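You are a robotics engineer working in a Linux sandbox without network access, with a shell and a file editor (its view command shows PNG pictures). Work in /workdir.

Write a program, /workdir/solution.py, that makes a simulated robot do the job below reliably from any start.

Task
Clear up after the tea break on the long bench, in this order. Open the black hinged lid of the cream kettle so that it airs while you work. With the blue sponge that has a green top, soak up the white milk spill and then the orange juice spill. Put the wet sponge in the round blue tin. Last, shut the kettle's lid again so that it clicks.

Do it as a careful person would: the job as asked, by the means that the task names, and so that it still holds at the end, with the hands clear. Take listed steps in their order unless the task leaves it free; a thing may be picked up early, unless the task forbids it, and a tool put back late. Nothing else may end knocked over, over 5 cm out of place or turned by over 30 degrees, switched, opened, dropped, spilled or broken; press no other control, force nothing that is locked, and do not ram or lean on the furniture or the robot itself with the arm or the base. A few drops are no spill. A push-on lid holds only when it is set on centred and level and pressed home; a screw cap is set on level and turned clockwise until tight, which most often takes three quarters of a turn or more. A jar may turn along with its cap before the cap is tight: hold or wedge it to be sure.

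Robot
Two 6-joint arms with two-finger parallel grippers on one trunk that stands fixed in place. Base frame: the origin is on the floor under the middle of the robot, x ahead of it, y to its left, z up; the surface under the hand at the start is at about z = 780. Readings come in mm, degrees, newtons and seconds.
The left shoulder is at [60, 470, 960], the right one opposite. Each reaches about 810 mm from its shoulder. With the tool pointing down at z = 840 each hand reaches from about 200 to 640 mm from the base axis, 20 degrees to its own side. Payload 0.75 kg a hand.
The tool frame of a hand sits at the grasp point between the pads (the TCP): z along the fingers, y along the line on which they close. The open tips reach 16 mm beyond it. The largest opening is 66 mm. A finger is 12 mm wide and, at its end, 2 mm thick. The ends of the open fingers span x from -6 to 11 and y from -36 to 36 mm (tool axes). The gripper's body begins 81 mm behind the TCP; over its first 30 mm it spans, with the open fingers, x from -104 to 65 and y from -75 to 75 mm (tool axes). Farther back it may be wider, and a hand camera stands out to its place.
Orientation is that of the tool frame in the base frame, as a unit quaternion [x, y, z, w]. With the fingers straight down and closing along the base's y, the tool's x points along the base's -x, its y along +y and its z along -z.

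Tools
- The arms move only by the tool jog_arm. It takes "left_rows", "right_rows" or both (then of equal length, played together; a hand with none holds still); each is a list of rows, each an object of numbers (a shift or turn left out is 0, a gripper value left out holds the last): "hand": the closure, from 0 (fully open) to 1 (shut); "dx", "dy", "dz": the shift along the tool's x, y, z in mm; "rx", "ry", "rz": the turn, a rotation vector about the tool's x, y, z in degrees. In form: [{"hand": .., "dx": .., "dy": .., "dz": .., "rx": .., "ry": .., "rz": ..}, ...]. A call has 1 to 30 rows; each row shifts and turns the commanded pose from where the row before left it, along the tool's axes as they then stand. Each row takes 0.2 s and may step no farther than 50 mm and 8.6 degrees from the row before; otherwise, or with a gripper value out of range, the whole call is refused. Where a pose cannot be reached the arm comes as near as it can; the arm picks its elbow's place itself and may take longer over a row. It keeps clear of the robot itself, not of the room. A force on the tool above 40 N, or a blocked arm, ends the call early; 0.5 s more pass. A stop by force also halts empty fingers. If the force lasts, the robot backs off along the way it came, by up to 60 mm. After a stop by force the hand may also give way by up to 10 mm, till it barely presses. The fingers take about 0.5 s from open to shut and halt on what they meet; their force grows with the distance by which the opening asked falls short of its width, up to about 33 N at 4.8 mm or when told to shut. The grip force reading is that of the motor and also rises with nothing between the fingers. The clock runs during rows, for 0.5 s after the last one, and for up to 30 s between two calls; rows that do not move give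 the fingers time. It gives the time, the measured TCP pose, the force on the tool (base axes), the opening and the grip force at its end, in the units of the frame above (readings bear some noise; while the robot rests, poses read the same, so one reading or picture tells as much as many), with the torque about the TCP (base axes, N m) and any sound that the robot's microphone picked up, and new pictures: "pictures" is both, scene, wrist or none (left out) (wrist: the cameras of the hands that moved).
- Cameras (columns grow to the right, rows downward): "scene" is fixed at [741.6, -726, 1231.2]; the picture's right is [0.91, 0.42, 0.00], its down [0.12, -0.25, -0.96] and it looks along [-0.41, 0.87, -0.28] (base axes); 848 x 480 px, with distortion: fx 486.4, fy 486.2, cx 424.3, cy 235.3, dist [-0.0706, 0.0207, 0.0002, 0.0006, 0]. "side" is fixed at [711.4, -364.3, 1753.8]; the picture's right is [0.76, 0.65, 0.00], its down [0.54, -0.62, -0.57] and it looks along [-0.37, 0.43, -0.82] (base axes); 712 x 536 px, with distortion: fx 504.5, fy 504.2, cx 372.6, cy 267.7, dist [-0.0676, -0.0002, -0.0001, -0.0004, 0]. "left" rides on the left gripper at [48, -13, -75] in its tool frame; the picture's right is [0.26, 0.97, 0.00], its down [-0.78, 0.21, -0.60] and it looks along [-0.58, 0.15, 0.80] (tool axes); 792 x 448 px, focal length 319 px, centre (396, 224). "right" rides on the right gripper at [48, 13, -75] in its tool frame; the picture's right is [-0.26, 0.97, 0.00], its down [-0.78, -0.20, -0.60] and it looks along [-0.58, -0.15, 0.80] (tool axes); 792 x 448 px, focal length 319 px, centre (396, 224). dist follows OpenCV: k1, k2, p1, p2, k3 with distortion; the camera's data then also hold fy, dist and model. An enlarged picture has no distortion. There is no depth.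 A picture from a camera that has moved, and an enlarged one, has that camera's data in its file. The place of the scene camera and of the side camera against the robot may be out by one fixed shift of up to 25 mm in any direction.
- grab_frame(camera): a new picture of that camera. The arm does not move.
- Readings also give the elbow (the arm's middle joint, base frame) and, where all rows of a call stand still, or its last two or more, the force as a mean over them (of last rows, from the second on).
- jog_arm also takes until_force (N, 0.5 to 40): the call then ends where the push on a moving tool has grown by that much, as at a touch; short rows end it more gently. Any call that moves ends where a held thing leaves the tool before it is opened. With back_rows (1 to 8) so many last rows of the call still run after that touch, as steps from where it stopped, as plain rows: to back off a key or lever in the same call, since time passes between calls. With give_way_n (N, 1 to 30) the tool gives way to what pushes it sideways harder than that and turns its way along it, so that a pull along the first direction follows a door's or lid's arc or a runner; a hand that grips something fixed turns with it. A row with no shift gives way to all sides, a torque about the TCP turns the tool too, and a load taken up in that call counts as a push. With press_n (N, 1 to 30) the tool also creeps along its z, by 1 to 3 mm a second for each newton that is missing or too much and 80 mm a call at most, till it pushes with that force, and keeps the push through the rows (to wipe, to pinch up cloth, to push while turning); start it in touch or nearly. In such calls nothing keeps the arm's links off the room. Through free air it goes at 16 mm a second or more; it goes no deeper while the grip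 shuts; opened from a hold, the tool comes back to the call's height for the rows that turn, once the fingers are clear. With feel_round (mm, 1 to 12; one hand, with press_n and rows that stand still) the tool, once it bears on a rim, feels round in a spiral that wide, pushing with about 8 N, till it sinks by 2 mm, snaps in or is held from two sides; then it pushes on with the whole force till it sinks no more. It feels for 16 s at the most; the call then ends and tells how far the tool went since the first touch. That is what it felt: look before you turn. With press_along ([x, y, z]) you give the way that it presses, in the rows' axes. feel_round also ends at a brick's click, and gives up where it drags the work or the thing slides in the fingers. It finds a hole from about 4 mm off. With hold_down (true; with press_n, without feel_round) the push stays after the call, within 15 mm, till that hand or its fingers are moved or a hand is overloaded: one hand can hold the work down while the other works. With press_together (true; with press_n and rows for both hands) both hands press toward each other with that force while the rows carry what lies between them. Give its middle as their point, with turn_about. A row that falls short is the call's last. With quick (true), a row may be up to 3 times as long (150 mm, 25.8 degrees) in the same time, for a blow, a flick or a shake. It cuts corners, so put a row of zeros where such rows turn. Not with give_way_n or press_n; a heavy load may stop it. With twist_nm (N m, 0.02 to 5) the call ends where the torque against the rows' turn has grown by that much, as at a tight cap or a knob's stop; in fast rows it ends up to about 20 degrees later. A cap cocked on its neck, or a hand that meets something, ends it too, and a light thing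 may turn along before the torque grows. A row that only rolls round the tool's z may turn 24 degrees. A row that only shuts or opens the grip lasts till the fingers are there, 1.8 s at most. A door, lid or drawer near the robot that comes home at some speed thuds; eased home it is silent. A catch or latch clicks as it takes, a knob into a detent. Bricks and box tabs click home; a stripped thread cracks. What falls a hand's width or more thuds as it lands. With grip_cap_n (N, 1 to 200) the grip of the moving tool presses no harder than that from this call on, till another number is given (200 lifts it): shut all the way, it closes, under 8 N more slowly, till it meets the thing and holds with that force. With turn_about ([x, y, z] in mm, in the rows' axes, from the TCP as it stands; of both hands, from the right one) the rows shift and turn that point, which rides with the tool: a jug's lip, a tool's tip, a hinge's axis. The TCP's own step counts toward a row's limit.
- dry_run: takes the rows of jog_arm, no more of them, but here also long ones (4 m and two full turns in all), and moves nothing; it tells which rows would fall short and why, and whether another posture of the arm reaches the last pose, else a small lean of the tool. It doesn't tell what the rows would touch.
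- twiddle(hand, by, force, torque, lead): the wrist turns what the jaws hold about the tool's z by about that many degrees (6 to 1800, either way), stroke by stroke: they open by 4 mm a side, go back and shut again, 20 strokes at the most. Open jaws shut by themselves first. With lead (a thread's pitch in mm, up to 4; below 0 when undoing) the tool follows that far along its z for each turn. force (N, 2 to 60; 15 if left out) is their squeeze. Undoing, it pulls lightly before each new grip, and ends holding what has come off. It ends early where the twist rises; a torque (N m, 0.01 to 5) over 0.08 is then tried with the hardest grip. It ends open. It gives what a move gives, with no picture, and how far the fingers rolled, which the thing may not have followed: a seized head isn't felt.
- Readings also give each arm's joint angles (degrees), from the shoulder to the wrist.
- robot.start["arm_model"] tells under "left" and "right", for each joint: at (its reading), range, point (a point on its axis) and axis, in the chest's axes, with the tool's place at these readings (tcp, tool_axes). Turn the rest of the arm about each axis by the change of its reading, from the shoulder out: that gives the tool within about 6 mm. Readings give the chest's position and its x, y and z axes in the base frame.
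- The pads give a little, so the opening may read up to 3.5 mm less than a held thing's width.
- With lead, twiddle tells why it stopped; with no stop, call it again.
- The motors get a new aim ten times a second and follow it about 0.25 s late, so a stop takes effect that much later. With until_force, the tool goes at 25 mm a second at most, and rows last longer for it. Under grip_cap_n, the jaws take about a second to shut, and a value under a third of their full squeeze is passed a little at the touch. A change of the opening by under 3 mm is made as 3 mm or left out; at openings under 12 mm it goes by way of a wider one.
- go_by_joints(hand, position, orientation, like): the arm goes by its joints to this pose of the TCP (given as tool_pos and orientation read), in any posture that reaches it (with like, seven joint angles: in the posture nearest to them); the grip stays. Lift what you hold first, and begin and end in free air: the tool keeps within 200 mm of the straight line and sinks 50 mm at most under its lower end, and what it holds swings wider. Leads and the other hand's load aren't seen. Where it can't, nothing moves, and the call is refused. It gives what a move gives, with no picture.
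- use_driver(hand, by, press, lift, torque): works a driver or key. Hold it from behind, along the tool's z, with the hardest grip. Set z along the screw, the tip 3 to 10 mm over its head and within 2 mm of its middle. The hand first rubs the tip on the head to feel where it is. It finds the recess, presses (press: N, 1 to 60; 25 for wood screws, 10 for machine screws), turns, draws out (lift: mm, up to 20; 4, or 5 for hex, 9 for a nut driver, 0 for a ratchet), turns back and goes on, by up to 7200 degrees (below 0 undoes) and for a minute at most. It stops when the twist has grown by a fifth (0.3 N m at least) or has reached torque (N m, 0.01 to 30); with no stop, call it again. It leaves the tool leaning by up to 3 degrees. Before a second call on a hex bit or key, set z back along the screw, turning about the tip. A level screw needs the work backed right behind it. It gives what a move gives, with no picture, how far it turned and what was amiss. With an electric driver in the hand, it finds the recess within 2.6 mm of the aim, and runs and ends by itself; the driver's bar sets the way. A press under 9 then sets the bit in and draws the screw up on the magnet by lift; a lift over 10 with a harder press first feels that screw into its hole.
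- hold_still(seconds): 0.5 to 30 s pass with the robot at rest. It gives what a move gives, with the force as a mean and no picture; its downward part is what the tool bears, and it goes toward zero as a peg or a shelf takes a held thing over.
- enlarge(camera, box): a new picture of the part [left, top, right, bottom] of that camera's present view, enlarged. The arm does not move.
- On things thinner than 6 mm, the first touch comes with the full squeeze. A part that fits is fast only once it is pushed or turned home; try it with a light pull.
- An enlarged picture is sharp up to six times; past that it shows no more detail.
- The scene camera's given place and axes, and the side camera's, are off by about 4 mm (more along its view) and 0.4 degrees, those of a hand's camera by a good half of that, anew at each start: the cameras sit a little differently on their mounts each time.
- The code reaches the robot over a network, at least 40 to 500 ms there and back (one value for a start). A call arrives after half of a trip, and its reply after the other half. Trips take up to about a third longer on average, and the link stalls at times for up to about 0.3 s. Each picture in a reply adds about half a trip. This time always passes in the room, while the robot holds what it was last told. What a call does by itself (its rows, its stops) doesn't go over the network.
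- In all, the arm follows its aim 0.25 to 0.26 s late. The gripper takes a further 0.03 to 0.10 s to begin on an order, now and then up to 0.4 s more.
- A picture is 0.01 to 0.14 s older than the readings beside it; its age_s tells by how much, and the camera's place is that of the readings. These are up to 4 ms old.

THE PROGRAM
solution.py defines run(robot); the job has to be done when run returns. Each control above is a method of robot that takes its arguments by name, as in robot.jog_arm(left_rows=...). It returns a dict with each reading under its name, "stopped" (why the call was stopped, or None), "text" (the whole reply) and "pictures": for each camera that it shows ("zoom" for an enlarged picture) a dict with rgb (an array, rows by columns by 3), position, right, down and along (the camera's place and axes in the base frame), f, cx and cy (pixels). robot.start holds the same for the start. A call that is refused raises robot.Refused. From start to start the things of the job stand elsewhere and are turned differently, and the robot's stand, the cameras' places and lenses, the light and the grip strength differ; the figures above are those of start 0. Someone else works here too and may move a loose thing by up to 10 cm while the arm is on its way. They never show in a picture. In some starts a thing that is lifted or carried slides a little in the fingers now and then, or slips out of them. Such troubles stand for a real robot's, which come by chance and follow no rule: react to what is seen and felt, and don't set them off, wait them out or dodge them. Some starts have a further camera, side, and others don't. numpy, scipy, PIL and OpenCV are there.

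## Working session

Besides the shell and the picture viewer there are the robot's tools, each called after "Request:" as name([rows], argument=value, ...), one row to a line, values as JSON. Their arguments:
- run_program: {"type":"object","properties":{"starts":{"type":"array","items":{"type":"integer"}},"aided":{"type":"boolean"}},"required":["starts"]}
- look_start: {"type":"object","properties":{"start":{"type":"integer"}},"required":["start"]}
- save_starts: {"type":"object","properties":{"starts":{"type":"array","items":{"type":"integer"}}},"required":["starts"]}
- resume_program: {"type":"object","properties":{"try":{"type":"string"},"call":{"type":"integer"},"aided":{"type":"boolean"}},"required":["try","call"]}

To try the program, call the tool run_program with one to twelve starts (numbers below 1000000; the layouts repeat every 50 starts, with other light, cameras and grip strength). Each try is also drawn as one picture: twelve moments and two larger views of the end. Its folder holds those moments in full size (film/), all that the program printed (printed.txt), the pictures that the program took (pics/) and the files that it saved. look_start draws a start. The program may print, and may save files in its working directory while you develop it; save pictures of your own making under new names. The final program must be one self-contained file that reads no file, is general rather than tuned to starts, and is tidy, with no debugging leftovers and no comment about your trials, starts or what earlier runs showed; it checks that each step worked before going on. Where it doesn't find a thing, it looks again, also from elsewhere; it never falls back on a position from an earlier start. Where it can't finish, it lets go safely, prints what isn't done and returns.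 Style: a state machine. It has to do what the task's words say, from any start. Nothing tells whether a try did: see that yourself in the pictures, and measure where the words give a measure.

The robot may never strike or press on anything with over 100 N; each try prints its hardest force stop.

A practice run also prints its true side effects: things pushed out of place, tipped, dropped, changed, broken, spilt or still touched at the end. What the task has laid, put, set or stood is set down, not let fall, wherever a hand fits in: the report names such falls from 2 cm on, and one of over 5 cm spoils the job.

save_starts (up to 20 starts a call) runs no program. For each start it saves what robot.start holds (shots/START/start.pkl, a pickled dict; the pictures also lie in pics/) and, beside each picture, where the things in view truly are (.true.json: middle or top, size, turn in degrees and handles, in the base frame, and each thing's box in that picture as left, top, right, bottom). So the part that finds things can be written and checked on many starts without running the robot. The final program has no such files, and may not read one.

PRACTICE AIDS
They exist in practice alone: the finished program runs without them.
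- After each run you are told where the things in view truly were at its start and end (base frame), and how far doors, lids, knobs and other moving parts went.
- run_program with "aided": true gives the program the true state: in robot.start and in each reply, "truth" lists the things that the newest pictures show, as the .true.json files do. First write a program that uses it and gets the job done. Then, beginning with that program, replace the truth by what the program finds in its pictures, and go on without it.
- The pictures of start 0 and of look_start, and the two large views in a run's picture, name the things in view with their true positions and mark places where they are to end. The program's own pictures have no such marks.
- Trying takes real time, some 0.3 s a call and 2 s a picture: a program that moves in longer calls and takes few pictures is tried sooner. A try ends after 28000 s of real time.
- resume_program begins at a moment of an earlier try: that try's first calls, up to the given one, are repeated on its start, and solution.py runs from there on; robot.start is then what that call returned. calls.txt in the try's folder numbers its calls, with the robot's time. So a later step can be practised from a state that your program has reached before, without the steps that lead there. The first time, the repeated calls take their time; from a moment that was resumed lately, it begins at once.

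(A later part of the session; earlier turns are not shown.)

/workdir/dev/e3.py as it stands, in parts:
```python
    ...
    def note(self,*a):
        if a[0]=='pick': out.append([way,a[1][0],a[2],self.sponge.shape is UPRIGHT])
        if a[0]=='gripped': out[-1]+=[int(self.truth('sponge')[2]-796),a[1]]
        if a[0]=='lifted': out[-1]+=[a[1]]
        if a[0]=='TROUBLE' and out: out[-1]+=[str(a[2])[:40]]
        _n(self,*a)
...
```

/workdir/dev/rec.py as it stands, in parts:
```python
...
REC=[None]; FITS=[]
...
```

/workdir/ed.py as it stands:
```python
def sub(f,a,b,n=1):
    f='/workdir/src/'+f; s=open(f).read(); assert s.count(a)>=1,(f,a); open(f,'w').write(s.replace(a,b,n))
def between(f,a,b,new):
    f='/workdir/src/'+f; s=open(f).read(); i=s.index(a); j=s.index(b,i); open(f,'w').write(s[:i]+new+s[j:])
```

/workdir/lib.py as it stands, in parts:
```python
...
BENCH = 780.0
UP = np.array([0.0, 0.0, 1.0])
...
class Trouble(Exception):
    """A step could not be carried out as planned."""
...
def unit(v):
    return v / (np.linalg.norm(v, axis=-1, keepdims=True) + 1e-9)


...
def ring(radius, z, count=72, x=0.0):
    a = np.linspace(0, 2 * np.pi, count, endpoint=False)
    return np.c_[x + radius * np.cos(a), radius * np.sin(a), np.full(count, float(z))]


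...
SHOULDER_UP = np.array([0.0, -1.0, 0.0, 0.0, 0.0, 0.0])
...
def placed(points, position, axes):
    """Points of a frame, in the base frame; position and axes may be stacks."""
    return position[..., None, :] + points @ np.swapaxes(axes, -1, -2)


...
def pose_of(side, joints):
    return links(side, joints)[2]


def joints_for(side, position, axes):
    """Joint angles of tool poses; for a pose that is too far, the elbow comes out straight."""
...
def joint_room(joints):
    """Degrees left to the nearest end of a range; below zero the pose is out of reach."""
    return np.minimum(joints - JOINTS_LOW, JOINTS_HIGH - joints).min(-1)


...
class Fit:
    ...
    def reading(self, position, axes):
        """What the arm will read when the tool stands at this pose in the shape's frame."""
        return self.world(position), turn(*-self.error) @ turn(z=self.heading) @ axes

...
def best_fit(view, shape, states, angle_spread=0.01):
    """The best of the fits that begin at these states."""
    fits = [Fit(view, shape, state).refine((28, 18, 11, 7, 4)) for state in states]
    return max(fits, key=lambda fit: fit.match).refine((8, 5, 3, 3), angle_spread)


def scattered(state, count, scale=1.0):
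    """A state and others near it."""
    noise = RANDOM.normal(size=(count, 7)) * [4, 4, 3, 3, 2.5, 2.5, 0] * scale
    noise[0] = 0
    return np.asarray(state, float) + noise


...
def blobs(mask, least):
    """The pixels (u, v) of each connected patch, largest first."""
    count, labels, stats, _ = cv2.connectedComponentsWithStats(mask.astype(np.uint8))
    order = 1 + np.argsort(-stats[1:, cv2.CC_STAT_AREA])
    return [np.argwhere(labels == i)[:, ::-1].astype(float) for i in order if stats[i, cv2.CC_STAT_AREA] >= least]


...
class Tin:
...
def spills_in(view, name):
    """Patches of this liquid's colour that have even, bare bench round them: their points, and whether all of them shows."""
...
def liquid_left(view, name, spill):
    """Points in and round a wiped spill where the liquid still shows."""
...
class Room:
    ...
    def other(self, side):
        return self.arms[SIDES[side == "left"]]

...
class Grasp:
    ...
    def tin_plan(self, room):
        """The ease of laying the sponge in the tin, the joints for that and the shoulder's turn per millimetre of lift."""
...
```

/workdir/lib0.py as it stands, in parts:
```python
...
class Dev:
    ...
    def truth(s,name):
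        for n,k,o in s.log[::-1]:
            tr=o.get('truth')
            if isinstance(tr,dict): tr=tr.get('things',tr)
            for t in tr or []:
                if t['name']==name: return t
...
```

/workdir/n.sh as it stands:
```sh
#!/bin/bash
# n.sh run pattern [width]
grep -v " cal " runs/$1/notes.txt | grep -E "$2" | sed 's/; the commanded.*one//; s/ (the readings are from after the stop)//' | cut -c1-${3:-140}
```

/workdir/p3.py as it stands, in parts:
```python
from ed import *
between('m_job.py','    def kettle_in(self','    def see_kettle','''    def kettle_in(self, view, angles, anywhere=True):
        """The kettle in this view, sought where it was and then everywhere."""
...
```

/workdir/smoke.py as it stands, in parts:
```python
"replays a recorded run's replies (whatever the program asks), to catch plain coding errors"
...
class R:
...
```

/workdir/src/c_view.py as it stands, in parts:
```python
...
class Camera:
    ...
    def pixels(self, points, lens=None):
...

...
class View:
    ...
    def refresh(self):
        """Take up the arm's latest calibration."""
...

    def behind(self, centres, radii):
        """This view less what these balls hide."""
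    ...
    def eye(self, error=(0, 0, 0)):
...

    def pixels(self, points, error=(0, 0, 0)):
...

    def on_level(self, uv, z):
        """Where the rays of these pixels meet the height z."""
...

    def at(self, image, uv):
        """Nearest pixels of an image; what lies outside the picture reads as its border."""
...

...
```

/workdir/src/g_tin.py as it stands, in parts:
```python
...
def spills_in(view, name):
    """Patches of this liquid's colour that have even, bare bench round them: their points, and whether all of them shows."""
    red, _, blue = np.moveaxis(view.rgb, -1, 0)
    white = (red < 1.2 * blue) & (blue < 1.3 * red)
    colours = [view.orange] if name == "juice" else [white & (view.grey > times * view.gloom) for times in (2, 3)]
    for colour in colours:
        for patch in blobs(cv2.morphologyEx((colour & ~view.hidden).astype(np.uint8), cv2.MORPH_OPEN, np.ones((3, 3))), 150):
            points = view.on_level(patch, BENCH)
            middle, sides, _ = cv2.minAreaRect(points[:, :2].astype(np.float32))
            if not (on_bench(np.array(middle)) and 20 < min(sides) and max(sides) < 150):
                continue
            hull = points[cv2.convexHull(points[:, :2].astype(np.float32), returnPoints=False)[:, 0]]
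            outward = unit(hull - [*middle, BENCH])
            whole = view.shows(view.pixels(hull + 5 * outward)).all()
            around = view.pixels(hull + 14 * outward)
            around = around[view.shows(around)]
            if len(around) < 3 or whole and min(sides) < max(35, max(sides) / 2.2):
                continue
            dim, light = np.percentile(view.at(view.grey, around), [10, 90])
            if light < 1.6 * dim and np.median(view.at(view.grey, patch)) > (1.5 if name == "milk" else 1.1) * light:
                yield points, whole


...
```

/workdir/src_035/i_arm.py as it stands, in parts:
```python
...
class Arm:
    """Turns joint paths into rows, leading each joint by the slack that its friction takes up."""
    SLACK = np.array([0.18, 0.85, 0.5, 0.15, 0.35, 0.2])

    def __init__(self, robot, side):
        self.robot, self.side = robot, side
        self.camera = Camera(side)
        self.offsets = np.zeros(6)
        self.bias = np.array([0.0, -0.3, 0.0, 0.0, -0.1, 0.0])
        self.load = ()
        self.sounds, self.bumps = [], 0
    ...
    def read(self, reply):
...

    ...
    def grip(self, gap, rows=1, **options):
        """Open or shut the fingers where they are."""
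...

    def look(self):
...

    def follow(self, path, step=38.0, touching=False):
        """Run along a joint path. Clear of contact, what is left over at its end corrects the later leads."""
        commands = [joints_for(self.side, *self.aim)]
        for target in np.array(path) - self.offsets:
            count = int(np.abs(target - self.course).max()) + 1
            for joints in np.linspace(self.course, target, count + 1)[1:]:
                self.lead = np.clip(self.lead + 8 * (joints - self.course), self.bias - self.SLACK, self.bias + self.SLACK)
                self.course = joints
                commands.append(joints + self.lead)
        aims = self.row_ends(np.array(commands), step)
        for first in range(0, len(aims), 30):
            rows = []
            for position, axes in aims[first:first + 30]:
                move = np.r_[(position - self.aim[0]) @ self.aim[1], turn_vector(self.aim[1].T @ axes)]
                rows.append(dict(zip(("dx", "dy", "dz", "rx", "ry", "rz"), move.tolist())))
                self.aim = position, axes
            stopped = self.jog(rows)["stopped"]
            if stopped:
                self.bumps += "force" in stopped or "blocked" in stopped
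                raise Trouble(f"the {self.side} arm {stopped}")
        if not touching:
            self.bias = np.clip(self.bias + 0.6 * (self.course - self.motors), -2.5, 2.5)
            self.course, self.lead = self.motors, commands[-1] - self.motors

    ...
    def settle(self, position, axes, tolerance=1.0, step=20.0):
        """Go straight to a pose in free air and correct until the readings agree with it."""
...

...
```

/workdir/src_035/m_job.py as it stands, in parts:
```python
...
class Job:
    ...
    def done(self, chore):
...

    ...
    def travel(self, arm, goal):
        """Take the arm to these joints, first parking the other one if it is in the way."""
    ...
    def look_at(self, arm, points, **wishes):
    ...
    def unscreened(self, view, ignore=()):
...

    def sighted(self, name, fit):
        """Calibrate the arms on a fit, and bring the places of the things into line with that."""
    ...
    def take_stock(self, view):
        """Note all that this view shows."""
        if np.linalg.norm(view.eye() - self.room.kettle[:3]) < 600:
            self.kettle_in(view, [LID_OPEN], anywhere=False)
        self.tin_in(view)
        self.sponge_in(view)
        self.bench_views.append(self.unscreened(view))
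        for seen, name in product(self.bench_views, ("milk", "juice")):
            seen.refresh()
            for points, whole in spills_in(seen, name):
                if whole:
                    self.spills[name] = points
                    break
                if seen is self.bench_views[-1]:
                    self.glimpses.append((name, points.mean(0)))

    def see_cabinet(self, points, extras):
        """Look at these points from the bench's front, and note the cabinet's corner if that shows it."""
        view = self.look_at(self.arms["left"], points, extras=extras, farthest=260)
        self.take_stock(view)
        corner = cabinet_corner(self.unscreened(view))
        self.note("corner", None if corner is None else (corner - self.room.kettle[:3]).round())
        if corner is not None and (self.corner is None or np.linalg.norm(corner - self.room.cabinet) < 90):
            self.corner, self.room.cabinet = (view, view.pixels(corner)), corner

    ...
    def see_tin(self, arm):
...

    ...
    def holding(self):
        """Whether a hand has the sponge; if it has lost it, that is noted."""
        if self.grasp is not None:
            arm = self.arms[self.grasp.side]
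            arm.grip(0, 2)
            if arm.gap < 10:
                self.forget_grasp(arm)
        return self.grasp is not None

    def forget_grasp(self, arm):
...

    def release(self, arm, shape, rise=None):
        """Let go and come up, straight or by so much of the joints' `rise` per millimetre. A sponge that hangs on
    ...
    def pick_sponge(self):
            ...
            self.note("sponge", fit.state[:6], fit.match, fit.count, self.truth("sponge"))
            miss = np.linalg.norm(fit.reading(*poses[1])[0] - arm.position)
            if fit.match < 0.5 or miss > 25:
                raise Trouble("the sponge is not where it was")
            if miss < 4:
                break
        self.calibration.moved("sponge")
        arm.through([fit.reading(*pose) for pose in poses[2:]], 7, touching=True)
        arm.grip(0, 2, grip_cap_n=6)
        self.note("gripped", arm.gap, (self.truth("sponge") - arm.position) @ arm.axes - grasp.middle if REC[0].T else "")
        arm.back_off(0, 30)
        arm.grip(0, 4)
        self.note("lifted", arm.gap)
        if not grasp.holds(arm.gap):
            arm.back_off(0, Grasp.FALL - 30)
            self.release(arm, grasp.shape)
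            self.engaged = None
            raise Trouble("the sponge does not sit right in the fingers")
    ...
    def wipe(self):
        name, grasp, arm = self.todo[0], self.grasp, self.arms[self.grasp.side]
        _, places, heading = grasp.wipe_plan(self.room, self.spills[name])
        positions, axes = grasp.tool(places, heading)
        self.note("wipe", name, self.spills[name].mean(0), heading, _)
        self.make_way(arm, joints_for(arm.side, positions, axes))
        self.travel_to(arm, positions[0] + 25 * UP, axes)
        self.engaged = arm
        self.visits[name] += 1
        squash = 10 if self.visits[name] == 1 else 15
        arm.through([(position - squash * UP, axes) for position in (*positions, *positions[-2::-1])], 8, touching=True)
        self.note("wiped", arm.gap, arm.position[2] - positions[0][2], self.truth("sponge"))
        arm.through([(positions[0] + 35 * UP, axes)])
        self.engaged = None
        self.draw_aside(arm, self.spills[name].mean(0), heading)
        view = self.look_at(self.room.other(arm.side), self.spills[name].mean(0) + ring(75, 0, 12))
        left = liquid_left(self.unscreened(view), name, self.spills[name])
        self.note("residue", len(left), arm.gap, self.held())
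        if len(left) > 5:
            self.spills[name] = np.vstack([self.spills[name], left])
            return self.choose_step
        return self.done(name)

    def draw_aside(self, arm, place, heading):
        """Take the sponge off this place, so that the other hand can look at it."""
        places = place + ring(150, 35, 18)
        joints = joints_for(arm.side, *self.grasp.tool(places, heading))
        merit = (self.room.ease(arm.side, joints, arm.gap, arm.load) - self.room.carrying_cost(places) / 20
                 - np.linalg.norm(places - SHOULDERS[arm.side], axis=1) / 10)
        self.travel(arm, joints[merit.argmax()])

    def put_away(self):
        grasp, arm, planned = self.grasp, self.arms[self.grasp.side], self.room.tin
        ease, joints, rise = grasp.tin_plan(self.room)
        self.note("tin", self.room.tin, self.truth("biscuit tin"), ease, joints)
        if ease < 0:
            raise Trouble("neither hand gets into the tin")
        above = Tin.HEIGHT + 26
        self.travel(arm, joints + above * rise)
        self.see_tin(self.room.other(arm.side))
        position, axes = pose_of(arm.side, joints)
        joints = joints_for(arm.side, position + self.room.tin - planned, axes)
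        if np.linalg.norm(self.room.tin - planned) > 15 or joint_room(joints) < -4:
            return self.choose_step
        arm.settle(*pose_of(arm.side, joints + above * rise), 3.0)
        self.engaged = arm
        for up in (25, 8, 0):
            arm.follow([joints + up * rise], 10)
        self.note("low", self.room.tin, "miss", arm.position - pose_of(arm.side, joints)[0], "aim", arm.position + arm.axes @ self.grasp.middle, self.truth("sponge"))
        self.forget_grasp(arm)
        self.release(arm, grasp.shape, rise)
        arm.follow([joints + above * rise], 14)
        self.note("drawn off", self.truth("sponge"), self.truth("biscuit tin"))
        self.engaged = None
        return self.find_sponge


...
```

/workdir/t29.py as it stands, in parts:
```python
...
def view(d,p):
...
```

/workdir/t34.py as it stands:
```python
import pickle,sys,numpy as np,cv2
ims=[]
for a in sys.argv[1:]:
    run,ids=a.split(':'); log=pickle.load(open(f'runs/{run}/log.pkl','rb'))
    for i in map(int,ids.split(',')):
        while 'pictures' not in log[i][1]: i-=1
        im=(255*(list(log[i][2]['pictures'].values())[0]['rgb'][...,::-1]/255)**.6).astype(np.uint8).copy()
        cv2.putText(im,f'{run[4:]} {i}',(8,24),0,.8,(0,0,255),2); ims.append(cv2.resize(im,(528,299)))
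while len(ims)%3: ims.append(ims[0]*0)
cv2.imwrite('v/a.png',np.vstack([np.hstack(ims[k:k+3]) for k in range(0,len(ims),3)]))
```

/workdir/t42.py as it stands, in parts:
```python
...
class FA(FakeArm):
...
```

View /workdir/v/a.png

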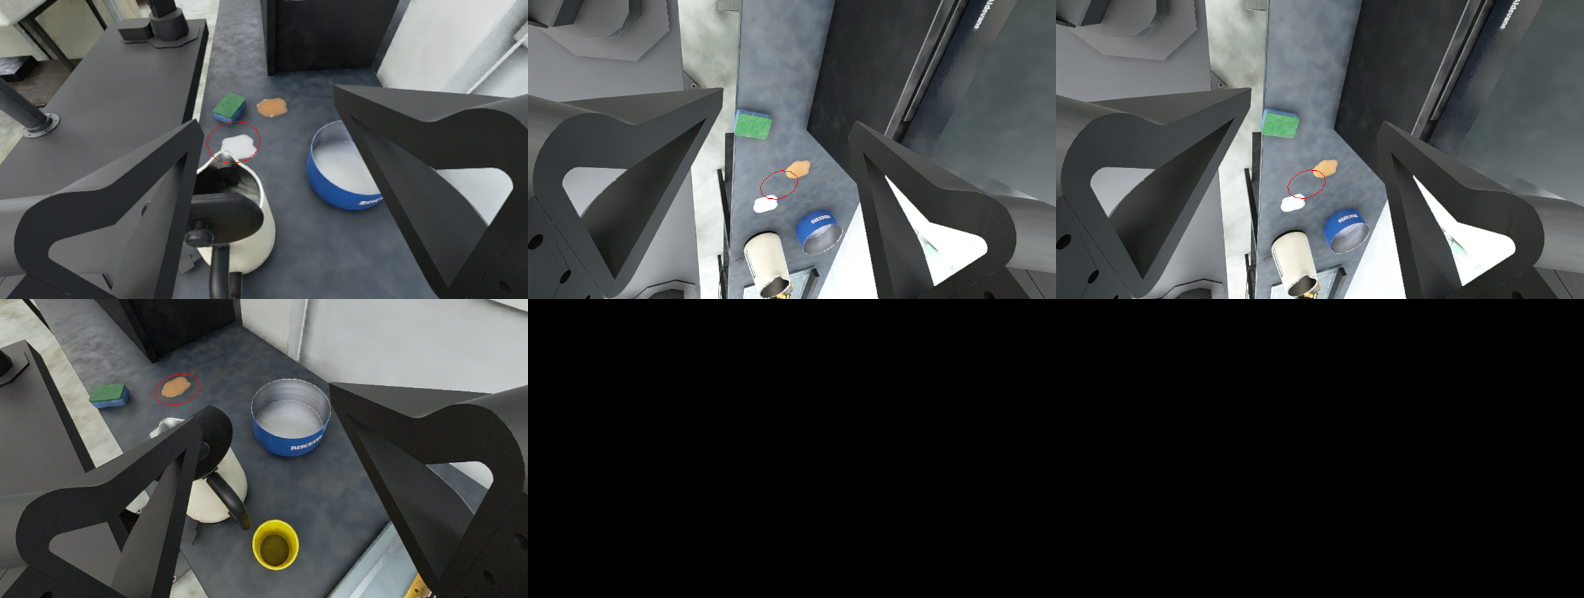

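```bash
cd /workdir && export OMP_NUM_THREADS=1 && cat > p4.py <<'E'
from ed import *
sub('g_tin.py','''if light < 1.6 * dim and np.median(view.at(view.grey, patch)) > (1.5 if name == "milk" else 1.1) * light:''',
 '''if light < 1.6 * dim and (name == "juice" or np.median(view.at(view.grey, patch)) > 1.5 * light):''')
E
PYTHONPATH=. python p4.py && ./build.sh && python t42.py; cat t37.py | head -40; for r in runs/035_*; do echo "== $r"; ./n.sh ${r:5} "\] [0-9]+s (tin|low|drawn off|TROUBLE|gripped|over)" 150; done | cut -c1-150 | head -90
```

```text
FALSE milk runs/031_start37 6 [10.4 20.8]
FALSE juice runs/031_start37 6 [125.5 244.5]
missed milk runs/032_start10 37
FALSE milk runs/035_start80 31 [-54.2 157.1]
missed milk runs/035_start80 31
FALSE milk runs/035_start80 35 [-55.2 159.3]
missed milk runs/035_start80 35
missed juice runs/035_start88 36
Counter({('milk', 'true', 'whole'): 112, ('juice', 'true', 'whole'): 85, ('milk', 'true', 'part'): 37, ('juice', 'true', 'part'): 16, ('milk', 'false', 'part'): 6, ('milk', 'false', 'whole'): 3, ('juice', 'false', 'whole'): 1})
import pickle,numpy as np
np.set_printoptions(precision=2,suppress=True,linewidth=200)
L=[l for l in pickle.load(open('lags.pkl','rb')) if l['z']>835]
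keys=sorted({(l['run'],l['s']) for l in L})
def fit(j,g,loc,label,sel=lambda l,j:abs(l['d'][j])>3):
    X=[l for l in L if sel(l,j)]; G=np.array([g(l,j) for l in X]); nl=len(loc(X[0],j)); A=np.zeros((len(X),G.shape[1]+nl*len(keys))); A[:,:G.shape[1]]=G
    for i,l in enumerate(X): k=G.shape[1]+nl*keys.index((l['run'],l['s'])); A[i,k:k+nl]=loc(l,j)
    b=np.array([l['lag'][j] for l in X]); w=np.ones(len(b))
    for _ in range(5):
        x=np.linalg.solve(A.T@(A*w[:,None])+np.diag(np.r_[np.full(G.shape[1],1e-4),np.full(nl*len(keys),.05)]),A.T@(w*b)); e=A@x-b; w=1/(1+(e/.4)**2)
    print(j,label,len(X),'mad',round(np.median(abs(e))*1.48,2),x[:G.shape[1]],'loc sd',x[G.shape[1]:].reshape(-1,nl).std(0))
sg=lambda l,j:np.sign(l['d'][j])
for j in (0,1,2,4):
    fit(j,lambda l,j:[1,sg(l,j)],lambda l,j:[1],'base')
    fit(j,lambda l,j:[1,sg(l,j),l['tau'][j],abs(l['tau'][j])*sg(l,j),l['q'][j]/57,l['last'][j]],lambda l,j:[1],'tau,|tau|s,q,last')
    fit(j,lambda l,j:[1,sg(l,j),l['tau'][j],abs(l['tau'][j])*sg(l,j),l['q'][j]/57,l['last'][j]],lambda l,j:[1,l['q'][j]/57],'+local q')
    fit(j,lambda l,j:[1,sg(l,j),l['tau'][j],abs(l['tau'][j])*sg(l,j),l['q'][j]/57,l['last'][j]],lambda l,j:[1,l['q'][j]/57,sg(l,j)],'+local q,s')
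    fit(j,lambda l,j:[1,sg(l,j),l['tau'][j],abs(l['tau'][j])*sg(l,j),l['q'][j]/57,l['last'][j]],lambda l,j:[1,*(l['q']/57)],'+local all q')
== runs/035_start50
[34] 84s tinfit [614.5 -159.8 778.8 5.9 0.6 2.7] 0.80 58 | lid 82.00 [0 -2 0] 2
[36] 90s tinfit [638.3 -167.6 777.2 -5.1 0.4 0.2] 0.81 58 
[39] 99s tinfit [643.3 -157.7 781.2 -10.5 -0.2 0.7] 0.87 133 
[41] 104s tinfit [654.1 -164.5 777.5 -8.2 0.4 -0.2] 0.85 131 
[53] 134s gripped 52.20 [0.1 -1 3.6] 
[72] 200s over [347.6 -14.7 780 ] 60 
[77] 217s low [344 -24 810] 
[98] 263s gripped 45.60 [5.7 1.9 10.6] 
[101] 267s tin [645.5 -158.3 780 ] [645 -167 822] 8.22 [15.7 65.4 31.1 35.3 69 101.8] 
[104] 284s tinfit [644.7 -163.4 777.3 -8.7 -0.5 0.6] 0.82 154 
[109] 295s low [646.8 -162.6 780 ] miss [0.4 1.6 2.8] aim [659.1 -183.1 833.6] [656 -173 824] 
[117] 307s drawn off [654 -161 800] [646 -170 822] 
[119] 313s tinfit [645.9 -168.2 781.3 -18 -0  0.6] 0.86 136 
[130] 348s lowered | lid 5.10 [1 -2 0] 2
== runs/035_start51
[31] 74s tinfit [559.1 -106.5 779.8 37.3 1.2 -1.4] 0.45 27 | lid 82.00 [0 0 0] 0
[34] 82s tinfit [568 -74 780.3 43.4 0.5 0.3] 0.81 125 
[36] 89s tinfit [548.5 -89.8 775.8 20.5 3.6 -1.1] 0.80 103 
[52] 139s gripped 49.40 [-4.6 -0.3 5.2] 
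[71] 200s over [317.8 -19.7 780 ] 40 
[76] 218s low [322 -22 809] 
[99] 265s gripped 51.00 [-10.9 -7.6 3.1] 
[102] 269s tin [569.4 -77.2 780 ] [577 -79 822] 12.14 [44.1 44.8 69.8 -24.7 41.4 -132.3] 
[105] 286s tinfit [570.7 -62 774.1 24.3 1.6 -0.3] 0.79 126 
[110] 296s low [567.7 -75.2 780 ] miss [-0.7 0.9 0.8] aim [545.1 -78.7 827.6] [559 -82 822] 
[118] 307s drawn off [573 -81 800] [575 -79 822] 
[120] 311s tinfit [568.5 -71.8 780.1 9.2 0.4 -0.7] 0.65 130 
[132] 354s lowered | lid 5.70 [1 1 0] 0
== runs/035_start56
[32] 71s tinfit [269.2 136.9 780.1 15.4 0.2 0.1] 0.00 0 | lid 81.90 [2 -4 0] 3
[35] 80s tinfit [567 -278.8 780.5 -1 -1.1 0.9] 0.82 136 
[36] 83s tinfit [316.3 319.8 780 -30.6 -0.1 -0.2] 0.14 49 
[48] 111s gripped 54.00 [-2 7.5 -3 ] 
[75] 204s over [335.3 13.3 780 ] 60 
[80] 223s low [344 16 820] 
[105] 279s gripped 21.10 [5.3 7.4 16.3] 
[106] 281s TROUBLE pick_sponge the right arm stopped in row 4 (right hand): the held thing left the tool [345 4 796] 
[127] 328s gripped 50.70 [0.8 -1.4 6.2] 
[130] 332s tin [562.4 -261.6 780 ] [563 -264 822] 18.81 [29.1 39.5 75.5 -10.7 60.5 -115.6] 
[133] 346s tinfit [543.3 -267.3 775.8 -36.6 -1.1 2.1] 0.77 131 
[137] 356s low [560 -260.7 780 ] miss [2.4 1.3 1.5] aim [540.2 -243.4 821.7] [546 -246 815] 
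[145] 367s drawn off [549 -248 800] [563 -264 822] 
[147] 371s tinfit [562.8 -264 781.4 40.1 0.4 0 ] 0.83 142 
[160] 410s lowered | lid 5.70 [4 -4 0] 4
== runs/035_start61
[32] 69s tinfit [607.7 -270.4 773.8 -3.3 2.9 -4.7] 0.85 129 | lid 81.90 [1 -2 0] 2
[35] 79s tinfit [577.7 -281.1 778.9 11.4 -0.4 0.1] 0.83 61 
[37] 84s tinfit [200 -650 780 0 0 0] 0.00 0 
[50] 109s gripped 52.80 [-8.8 6.6 -0.9] 
[71] 176s over [394.7 -4 780 ] 200 
[74] 186s low [385 -12 810] 
[99] 233s gripped 51.60 [-1.6 -0.6 1.8] 
[102] 236s tin [606.9 -272.7 780 ] [582 -288 822] 17.95 [11.8 40.3 78.2 28.7 48.5 131.4] 
[106] 257s tinfit [595 -271.7 780.9 17  0.2 -1 ] 0.82 122 
[110] 265s low [599.3 -272.8 780 ] miss [-2.5 0.7 1.6] aim [586.5 -277.1 820.7] [588 -273 818] 
[118] 274s drawn off [596 -278 800] [582 -288 822] 
[120] 278s tinfit [580.9 -290.2 779.5 20.2 0.5 0.4] 0.71 129 
[131] 311s lowered | lid 6.20 [2 -1 0] 1
== runs/035_start64
[29] 70s tinfit [625.2 -212.8 775.3 8.1 3.1 -2 ] 0.80 108 | lid 81.90 [0 -2 0] 1
[32] 78s tinfit [633.2 -210 780.5 -1.4 0.5 1.7] 0.85 79 
[34] 83s tinfit [167.8 -664.7 779.9 -12.8 -1.6 0.4] 0.28 76 
[49] 126s gripped 51.70 [0.9 7.1 2.7] 
[52] 130s over [350.8 112.7 780 ] 60 
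[55] 146s low [348 106 811] 
[72] 185s gripped 24.70 [-14 -6.8 -18.6] 
[82] 199s TROUBLE pick_sponge the sponge does not sit right in the fingers [364 96 813] 
[96] 229s gripped 25.80 [-3.3 -7.6 -2.9] 
[115] 294s tin [638.7 -212.5 780 ] [636 -227 822] 19.98 [25.9 55.9 46.1 -11 57 33 ] 
[118] 305s tinfit [642.9 -220 774.5 22.1 -0.6 -0.2] 0.85 140 
[124] 316s low [641.9 -216.3 780 ] miss [0.3 0.4 0.6] aim [665.1 -218.9 835.8] [664 -230 835] 
[132] 327s drawn off [656 -229 816] [636 -227 822] 
[134] 331s tinfit [634.9 -214.9 783.8 -22.2 0.2 1 ] 0.85 141 
[148] 376s lowered | lid 6.10 [1 -2 0] 1
== runs/035_start66
[31] 71s tinfit [593.5 23.4 779.4 1 0.2 0.7] 0.83 137 | lid 81.90 [0 -1 0] 1
[34] 80s tinfit [589.3 18.5 778.4 -15.5 0 0.8] 0.79 136 
[36] 85s tinfit [586.7 22.4 778.3 -33.9 0.3 0.3] 0.85 116 
[46] 115s gripped 52.50 [-2.8 -3 1.6] 
[64] 168s tin [587.4 22.2 780 ] [593 17 822] 15.47 [-38.2 62.5 32.3 -5.1 65.7 -163.9] 
[67] 180s tinfit [585.4 6.4 775.5 -14.4 -0.4 0.4] 0.87 137 
[71] 188s low [584.5 17.2 780 ] miss [0.3 -0.7 -1 ] aim [570 37.7 822.5] [577 45 821] 
[79] 198s drawn off [579 37 800] [591 21 822] 
[82] 211s tinfit [580.4 23.6 782.3 -24.8 0 0.5] 0.90 140 
[92] 241s lowered | lid 6.30 [1 -1 0] 1
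== runs/035_start71
[35] 76s tinfit [621.8 -8.8 776.9 -26 1.6 2.9] 0.82 84 | lid 81.90 [0 -3 0] 1
[37] 80s tinfit [626 -26 780 0 0 0] 0.00 0 
[44] 102s gripped 52.40 [-8.6 -1.5 -2.2] 
```

```bash
cd /workdir && export OMP_NUM_THREADS=1 && cat > p4.py <<'E'
from ed import *
sub('i_arm.py','SLACK = np.array([0.18, 0.85, 0.5, 0.15, 0.35, 0.2])','SLACK = np.array([0.18, 0.98, 0.52, 0.15, 0.3, 0.2])')
sub('i_arm.py','''    def follow(self, path''','''    def play(self, joints):
        """The least and the most lead at which the joints stay put; the shoulder sags and sticks more as it leans out."""
        sag = SHOULDER_UP * joints[1] / 100
        return self.bias - self.SLACK + 2.35 * sag, self.bias + self.SLACK + 0.97 * sag

    def follow(self, path''')
sub('i_arm.py','self.bias - self.SLACK, self.bias + self.SLACK)\n                self.course','*self.play(joints))\n                self.course')
between('m_job.py','        for seen, name in product(self.bench_views','    def see_cabinet','''        sightings = []
        for seen, name in product(self.bench_views, ("milk", "juice")):
            seen.refresh()
            for points, whole in spills_in(seen, name):
                sight = seen.eye() - points.mean(0)
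                if whole:
                    sightings.append((sight @ sight / sight[2], name, points))
                elif seen is self.bench_views[-1]:
                    self.glimpses.append((name, points.mean(0)))
        # Of several sightings, the nearest and steepest one counts.
        self.spills.update((name, points) for _, name, points in sorted(sightings, key=lambda entry: -entry[0]))

''')
sub('m_job.py','''        arm.grip(0, 2, grip_cap_n=6)
''','''        self.note("down", arm.position - fit.reading(*poses[-1])[0])
        if arm.position[2] > fit.reading(*poses[-1])[0][2] + 3:
            arm.settle(*fit.reading(*poses[-1]), 3.0, 7)
            self.note("down", arm.position - fit.reading(*poses[-1])[0])
        arm.grip(0, 2, grip_cap_n=6)
''')
between('m_job.py','        view = self.look_at(self.room.other(arm.side), self.spills[name]','    def draw_aside','''        view = self.unscreened(self.look_at(self.room.other(arm.side), self.spills[name].mean(0) + ring(75, 0, 12)))
        left = liquid_left(view, name, self.spills[name])
        missed = [points for points, whole in spills_in(view, name) if whole]
        self.note("residue", len(left), len(missed), arm.gap, self.held())
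        if len(left) <= 5 and not missed:
            return self.done(name)
        self.spills[name] = np.vstack([left, missed[0] if missed else self.spills[name]])
        return self.choose_step

''')
between('m_job.py','    def put_away','        self.forget_grasp(arm)\n        self.release(arm, grasp.shape, rise)','''    def tin_below(self, arm):
        """The tin as the hand that holds the sponge over it sees it, or else as the other hand does."""
        load = arm.load[0]
        view = self.unscreened(arm.look(), ("tin",)).behind(placed(load[:, :3], arm.position, arm.axes), 1.4 * load[:, 3])
        fit = best_fit(view, Tin, scattered([*self.room.tin, 0, 0, 0, 0], 30, 2.5))
        self.note("below", fit.state[:6], fit.match, fit.count, "truth", self.truth("sponge"), arm.position + arm.axes @ self.grasp.middle)
        if fit.match < 0.6 or fit.count < 45:
            self.see_tin(self.room.other(arm.side))
            return self.room.tin
        self.sighted("tin", fit)
        return fit.origin

    def put_away(self):
        grasp, arm, planned = self.grasp, self.arms[self.grasp.side], self.room.tin
        ease, joints, rise = grasp.tin_plan(self.room)
        self.note("tin", self.room.tin, self.truth("biscuit tin"), ease, joints)
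        if ease < 0:
            raise Trouble("neither hand gets into the tin")
        above = Tin.HEIGHT + 26
        self.travel(arm, joints + above * rise)
        shift = self.tin_below(arm) - planned
        position, axes = pose_of(arm.side, joints)
        joints = joints_for(arm.side, position + shift, axes)
        if np.linalg.norm(self.room.tin - planned) > 15 or joint_room(joints) < -4:
            return self.choose_step
        arm.settle(*pose_of(arm.side, joints + above * rise), 3.0)
        self.engaged = arm
        for up in (25, 8, 0):
            arm.follow([joints + up * rise], 10)
        self.note("low", shift + planned, "miss", arm.position - pose_of(arm.side, joints)[0], "aim", arm.position + arm.axes @ self.grasp.middle - shift - planned, self.truth("sponge") - self.truth("biscuit tin") + 42 * UP if REC[0].T else "")
''')
E
PYTHONPATH=. python p4.py && ./mk.sh d2 && python smoke.py runs/018_start30 | head -5; cat > /tmp/j.py <<'E'
exec(open('/workdir/t42.py').read().split('from collections')[0])
v=[v for v in S if v['run'].endswith('start88') and v['i']==36][0]
view=FA(v['side'],v['lens']).view(v)
for patch in blobs(view.orange&~view.hidden,150):
    points=view.on_level(patch,BENCH); middle,sides,_=cv2.minAreaRect(points[:,:2].astype(np.float32))
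    hull=points[cv2.convexHull(points[:,:2].astype(np.float32),returnPoints=False)[:,0]]; o=unit(hull-[*middle,BENCH])
    print(middle,sides,view.at(view.grey,view.pixels(hull+14*o)))
E
PYTHONPATH=. python /tmp/j.py
```

```text
pry_catch: the kettle is not where it was
log ended
[3] 8s cal kettle r 1.60 [-8 10.9] | lid -0.00 [0 0 0] 0
[7] 13s cal kettle r 0.60 [-3.4 -0.6] 
[9] 18s tip [43.1 0.4 185.9] Traceback (most recent call last):
  File "/tmp/j.py", line 1, in <module>
    exec(open('/workdir/t42.py').read().split('from collections')[0])
    ~~~~^^^^^^^^^^^^^^^^^^^^^^^^^^^^^^^^^^^^^^^^^^^^^^^^^^^^^^^^^^^^^
  File "<string>", line 1, in <module>
  File "/workdir/kd.py", line 1, in <module>
    from lib import *
  File "/workdir/lib.py", line 5, in <module>
    import cv2
ModuleNotFoundError: No module named 'cv2'
```

```bash
cd /workdir && export OMP_NUM_THREADS=1 && PYTHONPATH=.:$PYTHONPATH python /tmp/j.py
```

```text
(475.01806640625, 108.2615966796875) (95.3495101928711, 81.27494049072266) [42.1 41.  36.6 38.9 43.6 44.4 34.6 35.4 35.8 46.4 46.8 53.1 57.1 60.1 61.2 62.8 64.6 62.  57.5 57.6 55.1 52.5 49.6 48.7 48.  41.6 42.3 42.1 43.7 43.7 42.8]
```

Request:
run_program(starts=[80,88,50,64,71,78], aided=true)

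```text
start 80: the program ran to its end; ended at 464 s after 152 calls; force stops 0; side effects: none; picture: runs/036_start80/film.png
truly, at the start (base frame, mm): kettle lid middle [430.0, -354.0, 979.0], turned to -0.0 degrees (shut 0.0, open 82.0); sponge middle [342.0, 218.0, 796.0]; biscuit tin middle [682.0, -306.0, 822.0], turned -171.0 degrees; kettle middle [430.0, -382.0, 878.0], turned -90.0 degrees; kettle switch middle [333.0, -406.0, 802.0], turned to -0.0 degrees (shut 0.0, open 14.0); old television middle [723.0, 540.0, 1272.0], turned -90.0 degrees
truly, at the end (base frame, mm): kettle lid middle [431.0, -404.0, 1036.0], turned to 81.8 degrees (shut 0.0, open 82.0); sponge middle [406.0, 129.0, 796.0]; biscuit tin middle [682.0, -306.0, 822.0], turned -171.0 degrees; kettle middle [430.0, -382.0, 878.0], turned -90.0 degrees; kettle switch middle [334.0, -407.0, 802.0], turned to 0.0 degrees (shut 0.0, open 14.0); yellow pot middle [450.0, -540.0, 830.0], turned 180.0 degrees; old television middle [723.0, 540.0, 1272.0], turned -90.0 degrees
truly, parts that move: kettle lid turns from 0 (shut) to 82 (open) degrees: -0 at the start, -0 to 82 on the way, 81.8 at the end; kettle switch turns from 0 (shut) to 14 (open) degrees: -0 at the start, -0 to -0 on the way, 0 at the end
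wipe: the left arm does not reach that far
wipe: the left arm does not reach that far
wipe: the left arm does not reach that far
wipe: the left arm does not reach that far
wipe: the left arm does not reach that far
wipe: the left arm does not reach that far
wipe: the left arm does not reach that far
wipe: the left arm does not reach that far
wipe: the left arm does not reach that far
wipe: the left arm does not reach that far
wipe: the left arm does not reach that far
wipe: the left arm does not reach that far
wipe: the left arm does not reach that far
wipe: the left arm does not reach that far
Not done: soak up the milk; soak up the juice; put the sponge in the tin; shut the kettle's lid

start 88: the program ran to its end; ended at 391 s after 166 calls; force stops 0; side effects: sponge was let fall 3 cm into its place; picture: runs/036_start88/film.png
truly, at the start (base frame, mm): kettle lid middle [380.0, -304.0, 979.0], turned to -0.0 degrees (shut 0.0, open 82.0); sponge middle [303.0, 165.0, 796.0]; biscuit tin middle [642.0, -280.0, 822.0], turned -15.0 degrees; kettle middle [380.0, -332.0, 878.0], turned -90.0 degrees; old television middle [673.0, 590.0, 1272.0], turned -90.0 degrees; kettle switch middle [283.0, -356.0, 802.0], turned to -0.0 degrees (shut 0.0, open 14.0); yellow pot middle [400.0, -490.0, 830.0], turned 180.0 degrees
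truly, at the end (base frame, mm): kettle lid middle [375.0, -287.0, 979.0], turned to -0.0 degrees (shut 0.0, open 82.0); sponge middle [630.0, -272.0, 800.0]; biscuit tin middle [638.0, -276.0, 822.0], turned -18.0 degrees; yellow pot middle [400.0, -490.0, 830.0], turned 180.0 degrees; kettle middle [372.0, -315.0, 878.0], turned -94.0 degrees; kettle switch middle [274.0, -333.0, 802.0], turned to 0.0 degrees (shut 0.0, open 14.0); old television middle [673.0, 590.0, 1272.0], turned -90.0 degrees
truly, parts that move: kettle lid turns from 0 (shut) to 82 (open) degrees: -0 at the start, -0 to 82 on the way, -0 at the end; kettle switch turns from 0 (shut) to 14 (open) degrees: -0 at the start, -0 to -0 on the way, 0 at the end
All done.

start 50: the program ran to its end; ended at 401 s after 153 calls; force stops 0; side effects: sponge was let fall 4 cm into its place; picture: runs/036_start50/film.png
truly, at the start (base frame, mm): kettle lid middle [381.0, -253.0, 979.0], turned to -0.0 degrees (shut 0.0, open 82.0); sponge middle [327.0, 237.0, 796.0]; biscuit tin middle [645.0, -167.0, 822.0], turned -141.0 degrees; kettle middle [380.0, -281.0, 878.0], turned -90.0 degrees; kettle switch middle [283.0, -305.0, 802.0], turned to -0.0 degrees (shut 0.0, open 14.0); old television middle [672.0, 640.0, 1272.0], turned -90.0 degrees
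truly, at the end (base frame, mm): kettle lid middle [382.0, -253.0, 979.0], turned to -0.0 degrees (shut 0.0, open 82.0); sponge middle [637.0, -168.0, 800.0]; biscuit tin middle [639.0, -172.0, 822.0], turned -144.0 degrees; yellow pot middle [400.0, -440.0, 830.0], turned -180.0 degrees; kettle middle [381.0, -281.0, 878.0], turned -90.0 degrees; old television middle [672.0, 640.0, 1272.0], turned -90.0 degrees; kettle switch middle [284.0, -304.0, 802.0], turned to 0.0 degrees (shut 0.0, open 14.0)
truly, parts that move: kettle lid turns from 0 (shut) to 82 (open) degrees: -0 at the start, -0 to 81.9 on the way, -0 at the end; kettle switch turns from 0 (shut) to 14 (open) degrees: -0 at the start, -0 to -0 on the way, 0 at the end
All done.

start 64: the program ran to its end; ended at 374 s after 163 calls; force stops 0; side effects: none; picture: runs/036_start64/film.png
truly, at the start (base frame, mm): kettle lid middle [381.0, -403.0, 979.0], turned to -0.0 degrees (shut 0.0, open 82.0); sponge middle [294.0, 160.0, 796.0]; biscuit tin middle [636.0, -227.0, 822.0], turned -106.0 degrees; kettle middle [380.0, -431.0, 878.0], turned -90.0 degrees; kettle switch middle [283.0, -455.0, 802.0], turned to -0.0 degrees (shut 0.0, open 14.0); old television middle [672.0, 490.0, 1272.0], turned -90.0 degrees; yellow pot middle [400.0, -590.0, 830.0], turned -180.0 degrees
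truly, at the end (base frame, mm): kettle lid middle [381.0, -405.0, 979.0], turned to -0.0 degrees (shut 0.0, open 82.0); sponge middle [654.0, -238.0, 800.0]; biscuit tin middle [636.0, -227.0, 822.0], turned -106.0 degrees; kettle middle [381.0, -433.0, 878.0], turned -89.0 degrees; old television middle [672.0, 490.0, 1272.0], turned -90.0 degrees; kettle switch middle [285.0, -459.0, 802.0], turned to 0.0 degrees (shut 0.0, open 14.0); yellow pot middle [400.0, -590.0, 830.0], turned -180.0 degrees
truly, parts that move: kettle lid turns from 0 (shut) to 82 (open) degrees: -0 at the start, -0 to 81.9 on the way, -0 at the end; kettle switch turns from 0 (shut) to 14 (open) degrees: -0 at the start, -0 to -0 on the way, 0 at the end
All done.

start 71: the program ran to its end; ended at 278 s after 103 calls; force stops 0; side effects: none; picture: runs/036_start71/film.png
truly, at the start (base frame, mm): kettle lid middle [380.0, -204.0, 979.0], turned to -0.0 degrees (shut 0.0, open 82.0); sponge middle [355.0, 256.0, 796.0]; biscuit tin middle [622.0, -26.0, 822.0], turned -27.0 degrees; kettle middle [380.0, -232.0, 878.0], turned -90.0 degrees; kettle switch middle [283.0, -256.0, 802.0], turned to -0.0 degrees (shut 0.0, open 14.0); yellow pot middle [400.0, -390.0, 830.0], turned 180.0 degrees; old television middle [673.0, 690.0, 1272.0], turned -90.0 degrees
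truly, at the end (base frame, mm): kettle lid middle [381.0, -203.0, 979.0], turned to -0.0 degrees (shut 0.0, open 82.0); sponge middle [605.0, -2.0, 800.0]; biscuit tin middle [620.0, -22.0, 822.0], turned -27.0 degrees; yellow pot middle [400.0, -390.0, 830.0], turned 180.0 degrees; old television middle [673.0, 690.0, 1272.0], turned -90.0 degrees; kettle middle [380.0, -231.0, 878.0], turned -90.0 degrees; kettle switch middle [284.0, -255.0, 802.0], turned to 0.0 degrees (shut 0.0, open 14.0)
truly, parts that move: kettle lid turns from 0 (shut) to 82 (open) degrees: -0 at the start, -0 to 81.9 on the way, -0 at the end; kettle switch turns from 0 (shut) to 14 (open) degrees: -0 at the start, -0 to -0 on the way, 0 at the end
All done.

start 78: the program ran to its end; ended at 379 s after 155 calls; force stops 0; side effects: sponge was let fall 3 cm into its place; picture: runs/036_start78/film.png
truly, at the start (base frame, mm): kettle lid middle [431.0, -253.0, 979.0], turned to -0.0 degrees (shut 0.0, open 82.0); sponge middle [337.0, 177.0, 796.0]; biscuit tin middle [681.0, -94.0, 822.0], turned -150.0 degrees; kettle middle [430.0, -281.0, 878.0], turned -90.0 degrees; kettle switch middle [333.0, -305.0, 802.0], turned to -0.0 degrees (shut 0.0, open 14.0)
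truly, at the end (base frame, mm): kettle lid middle [427.0, -263.0, 979.0], turned to -0.0 degrees (shut 0.0, open 82.0); sponge middle [651.0, -112.0, 800.0]; biscuit tin middle [678.0, -98.0, 822.0], turned -149.0 degrees; yellow pot middle [450.0, -440.0, 830.0], turned -180.0 degrees; kettle switch middle [335.0, -324.0, 802.0], turned to 0.0 degrees (shut 0.0, open 14.0); kettle middle [429.0, -291.0, 878.0], turned -85.0 degrees
truly, parts that move: kettle lid turns from 0 (shut) to 82 (open) degrees: -0 at the start, -0 to 82 on the way, -0 at the end; kettle switch turns from 0 (shut) to 14 (open) degrees: -0 at the start, -0 to -0 on the way, 0 at the end
pry_catch: the right arm stopped in row 4 (right hand): the held thing left the tool; the commanded pose is now the measured one
All done.
```

```bash
cd /workdir && ./n.sh 036_start80 "" 170 | sed -n 6,45p; for s in 88 50 64 71 78; do echo "== $s"; ./n.sh 036_start$s "s (tin|low|below|down|drawn off|TROUBLE|gripped|over|residue) " 190; done
```

```text
[25] 60s swung | lid 82.00 [1 0 0] 0
[30] 71s tinfit [640.1 -344.6 776.1 2.7 3 -2.3] 0.84 119 | lid 81.80 [0 0 0] 0
[30] 71s stock l {milk: [-32, 200], juice: [78, 357]} T [225 10] S [-87 563] C None 
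[30] 71s corner [78 514 0] 
[31] 73s tinfit [658.1 -316.8 776.1 16.6 2.1 -2.1] 0.78 121 
[31] 73s stock l {milk: [-20, 213], juice: [91, 366]} T [238 21] S [-79 566] C [93 522] 
[31] 73s corner [90 520 0] 
[31] 73s pick left 40 -12.39 -1 31.81 
[34] 85s sponge [340.1 216.7 781.2 -11.4 -0.6 -1.1] 0.93 209 [342 218 796] 
[37] 90s sponge [341 217.1 779.6 -11.8 -0.1 -1.1] 0.82 244 [342 218 796] 
[38] 96s down [-0.2 1.6 0.2] 
[39] 98s gripped 53.60 [-2 -1 0.3] 
[41] 101s lifted 52.20 
[42] 102s wipe milk [406.9 -140 780 ] -60.37 11.59 
[46] 124s wiped 52.20 1.85 [374 -144 796] 
[47] 126s TROUBLE wipe the left arm does not reach that far [366 -143 825] 
[49] 128s wipe milk [406.9 -140 780 ] -60.37 11.59 
[53] 148s wiped 52.20 0.04 [377 -143 796] 
[54] 150s TROUBLE wipe the left arm does not reach that far [367 -143 825] 
[56] 152s wipe milk [406.9 -140 780 ] -60.37 11.59 
[60] 172s wiped 52.20 -0.08 [376 -143 796] 
[61] 173s TROUBLE wipe the left arm does not reach that far [367 -142 826] 
[63] 176s wipe milk [406.9 -140 780 ] -60.37 11.59 
[67] 195s wiped 52.20 -0.22 [377 -143 796] 
[68] 197s TROUBLE wipe the left arm does not reach that far [369 -142 826] 
[70] 199s wipe milk [406.9 -140 780 ] -60.37 11.59 
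[74] 219s wiped 52.50 -0.54 [377 -143 796] 
[75] 220s TROUBLE wipe the left arm does not reach that far [368 -142 828] 
[77] 223s wipe milk [406.9 -140 780 ] -60.37 11.59 
[81] 242s wiped 52.50 -1.39 [376 -142 796] 
[82] 244s TROUBLE wipe the left arm does not reach that far [367 -141 825] 
[84] 246s wipe milk [406.9 -140 780 ] -60.37 11.59 
[88] 265s wiped 52.50 -0.65 [374 -143 796] 
[89] 267s TROUBLE wipe the left arm does not reach that far [368 -142 828] 
[91] 269s wipe milk [406.9 -140 780 ] -60.37 11.59 
[95] 289s wiped 52.50 -0.77 [374 -143 796] 
[96] 290s TROUBLE wipe the left arm does not reach that far [368 -143 829] 
[98] 293s wipe milk [406.9 -140 780 ] -60.37 11.59 
[102] 312s wiped 52.50 -0.32 [374 -144 796] 
[103] 314s TROUBLE wipe the left arm does not reach that far [368 -142 828] 
== 88
[38] 94s down [0.1 0.6 0.4] 
[39] 95s gripped 54.30 [1.9 -1.2 -0.1] 
[50] 133s residue 0 0 53.60 [0.1 1.4 0.5] 
[59] 165s residue 0 0 53.60 [0.7 -2.6 0.2] 
[60] 166s over [394.2 -7.7 780 ] 200 
[63] 176s low [393 -5 815] 
[83] 223s down [0.6 1.8 2.3] 
[84] 225s gripped 50.90 [-7.5 -4.8 1.5] 
[87] 229s tin [634.4 -280.9 780 ] [642 -280 822] 12.33 [31.2 44.6 73.5 -44.8 51.6 -94.3] 
[89] 236s below [645.6 -283.3 780 -3.5 -0  0 ] 0.62 22 truth [628 -260 930] [631.8 -263.8 935.1] 
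[95] 248s low [642.9 -281 780 ] miss [2.5 1.4 11.8] aim [-12.8 10.1 58.3] [-17 12 54] 
[103] 259s drawn off [630 -272 800] [638 -276 822] 
== 50
[53] 119s down [1.6 -0 0.5] 
[54] 121s gripped 52.00 [0.2 -0 2.3] 
[66] 163s residue 0 0 49.20 [3.1 -1.4 4.2] 
[74] 194s residue 0 0 49.40 [0.9 0.8 4.5] 
[75] 195s over [399.6 -11.9 780 ] 180 
[78] 207s low [403 -12 811] 
[104] 268s down [1.2 0.9 0.2] 
[105] 270s gripped 50.00 [-2.6 3.1 2.9] 
[108] 275s tin [635.4 -157.6 780 ] [645 -167 822] 11.67 [15.2 65 34.2 41.6 74 96.8] 
[111] 290s below [648.4 -162.8 780 14.9 -0.2 0.9] 0.56 31 truth [641 -170 936] [643.8 -166.6 940.5] 
[117] 304s low [642.2 -162 780 ] miss [4 2.1 13 ] aim [-1.8 -11 60.6] [-9 -10 55] 
[125] 316s drawn off [637 -168 800] [639 -172 822] 
== 64
[48] 118s down [0.3 1.8 -2.4] 
[49] 120s gripped 54.00 [-1.5 6.8 -3 ] 
[52] 124s over [351.7 108.2 780 ] 60 
[57] 142s low [345 100 817] 
[101] 214s down [-1.4 -1 -0.9] 
[102] 216s gripped 54.00 [-4.2 -2.6 -3.5] 
[112] 248s residue 0 0 54.00 [-5.1 -2.5 -2 ] 
[120] 273s residue 0 0 54.00 [-3.7 -4.2 -2 ] 
[121] 274s tin [636.9 -216.5 780 ] [636 -227 822] 19.80 [29.3 53.7 53.3 -29.1 52.9 56.4] 
[123] 281s below [636.9 -216.5 780  0  0  0 ] 0.00 0 truth [669 -227 941] [670.4 -215.9 939.7] 
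[130] 295s low [636 -214.9 780 ] miss [-1.8 -0.2 -2.5] aim [21.8 -11.1 36.7] [21 -10 37] 
[138] 305s drawn off [654 -238 800] [636 -227 822] 
== 71
[44] 112s down [-0.1 0.5 -0.2] 
[45] 114s gripped 52.70 [9.5 2.3 1.8] 
[54] 147s residue 0 0 51.50 [-5.1 -3.9 1.2] 
[61] 172s residue 0 0 51.50 [-6.2 1.9 0.4] 
[62] 173s tin [612.2 -18.1 780 ] [622 -26 822] 10.89 [-43.3 64.7 31.7 6.2 50.7 167.9] 
[64] 183s below [618.6 -24.3 780 1.3 -0 -0.8] 0.55 31 truth [606 -18 941] [600.7 -15.7 939.7] 
[70] 199s low [609.6 -17.1 780 ] miss [2.4 -1.5 13 ] aim [-18.2 11.3 59.9] [-24 18 61] 
[78] 210s drawn off [605 -2 800] [620 -22 822] 
== 78
[14] 36s TROUBLE pry_catch the right arm stopped in row 4 (right hand): the held thing left the tool [337 177 796] | lid 2.80 [-1 -8 0] 2
[65] 152s down [1.5 -0.5 -0.2] 
[66] 154s gripped 51.80 [-5.5 -4.8 4.9] 
[75] 183s residue 0 0 47.40 [1.6 -9.6 2.9] 
[82] 207s residue 0 0 47.40 [4.8 -7.6 1 ] 
[83] 209s over [406.2 -17.2 780 ] 0 
[86] 219s low [399 -24 812] 
[107] 266s down [-2 -2.2 2.9] 
[108] 268s gripped 52.50 [-7.9 4.8 -0.7] 
[111] 272s tin [684.7 -87.6 780 ] [681 -94 822] 12.00 [34.7 60.1 41.4 -13 44.6 -157.3] 
[113] 278s below [691.1 -86.5 780 -23.6 0 -0 ] 0.33 26 truth [663 -95 938] [672.9 -87.8 940.5] 
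[121] 294s low [684.4 -86.6 780 ] miss [2.1 2.1 9.8] aim [-20.7 -5.3 57 ] [-26 -7 52] 
[129] 305s drawn off [651 -112 800] [678 -98 822] 
```

```bash
cd /workdir && python t34.py 036_start88:89 036_start50:111 036_start64:123 036_start71:64 036_start78:113 036_start88:98
```

```text
(no output)
```

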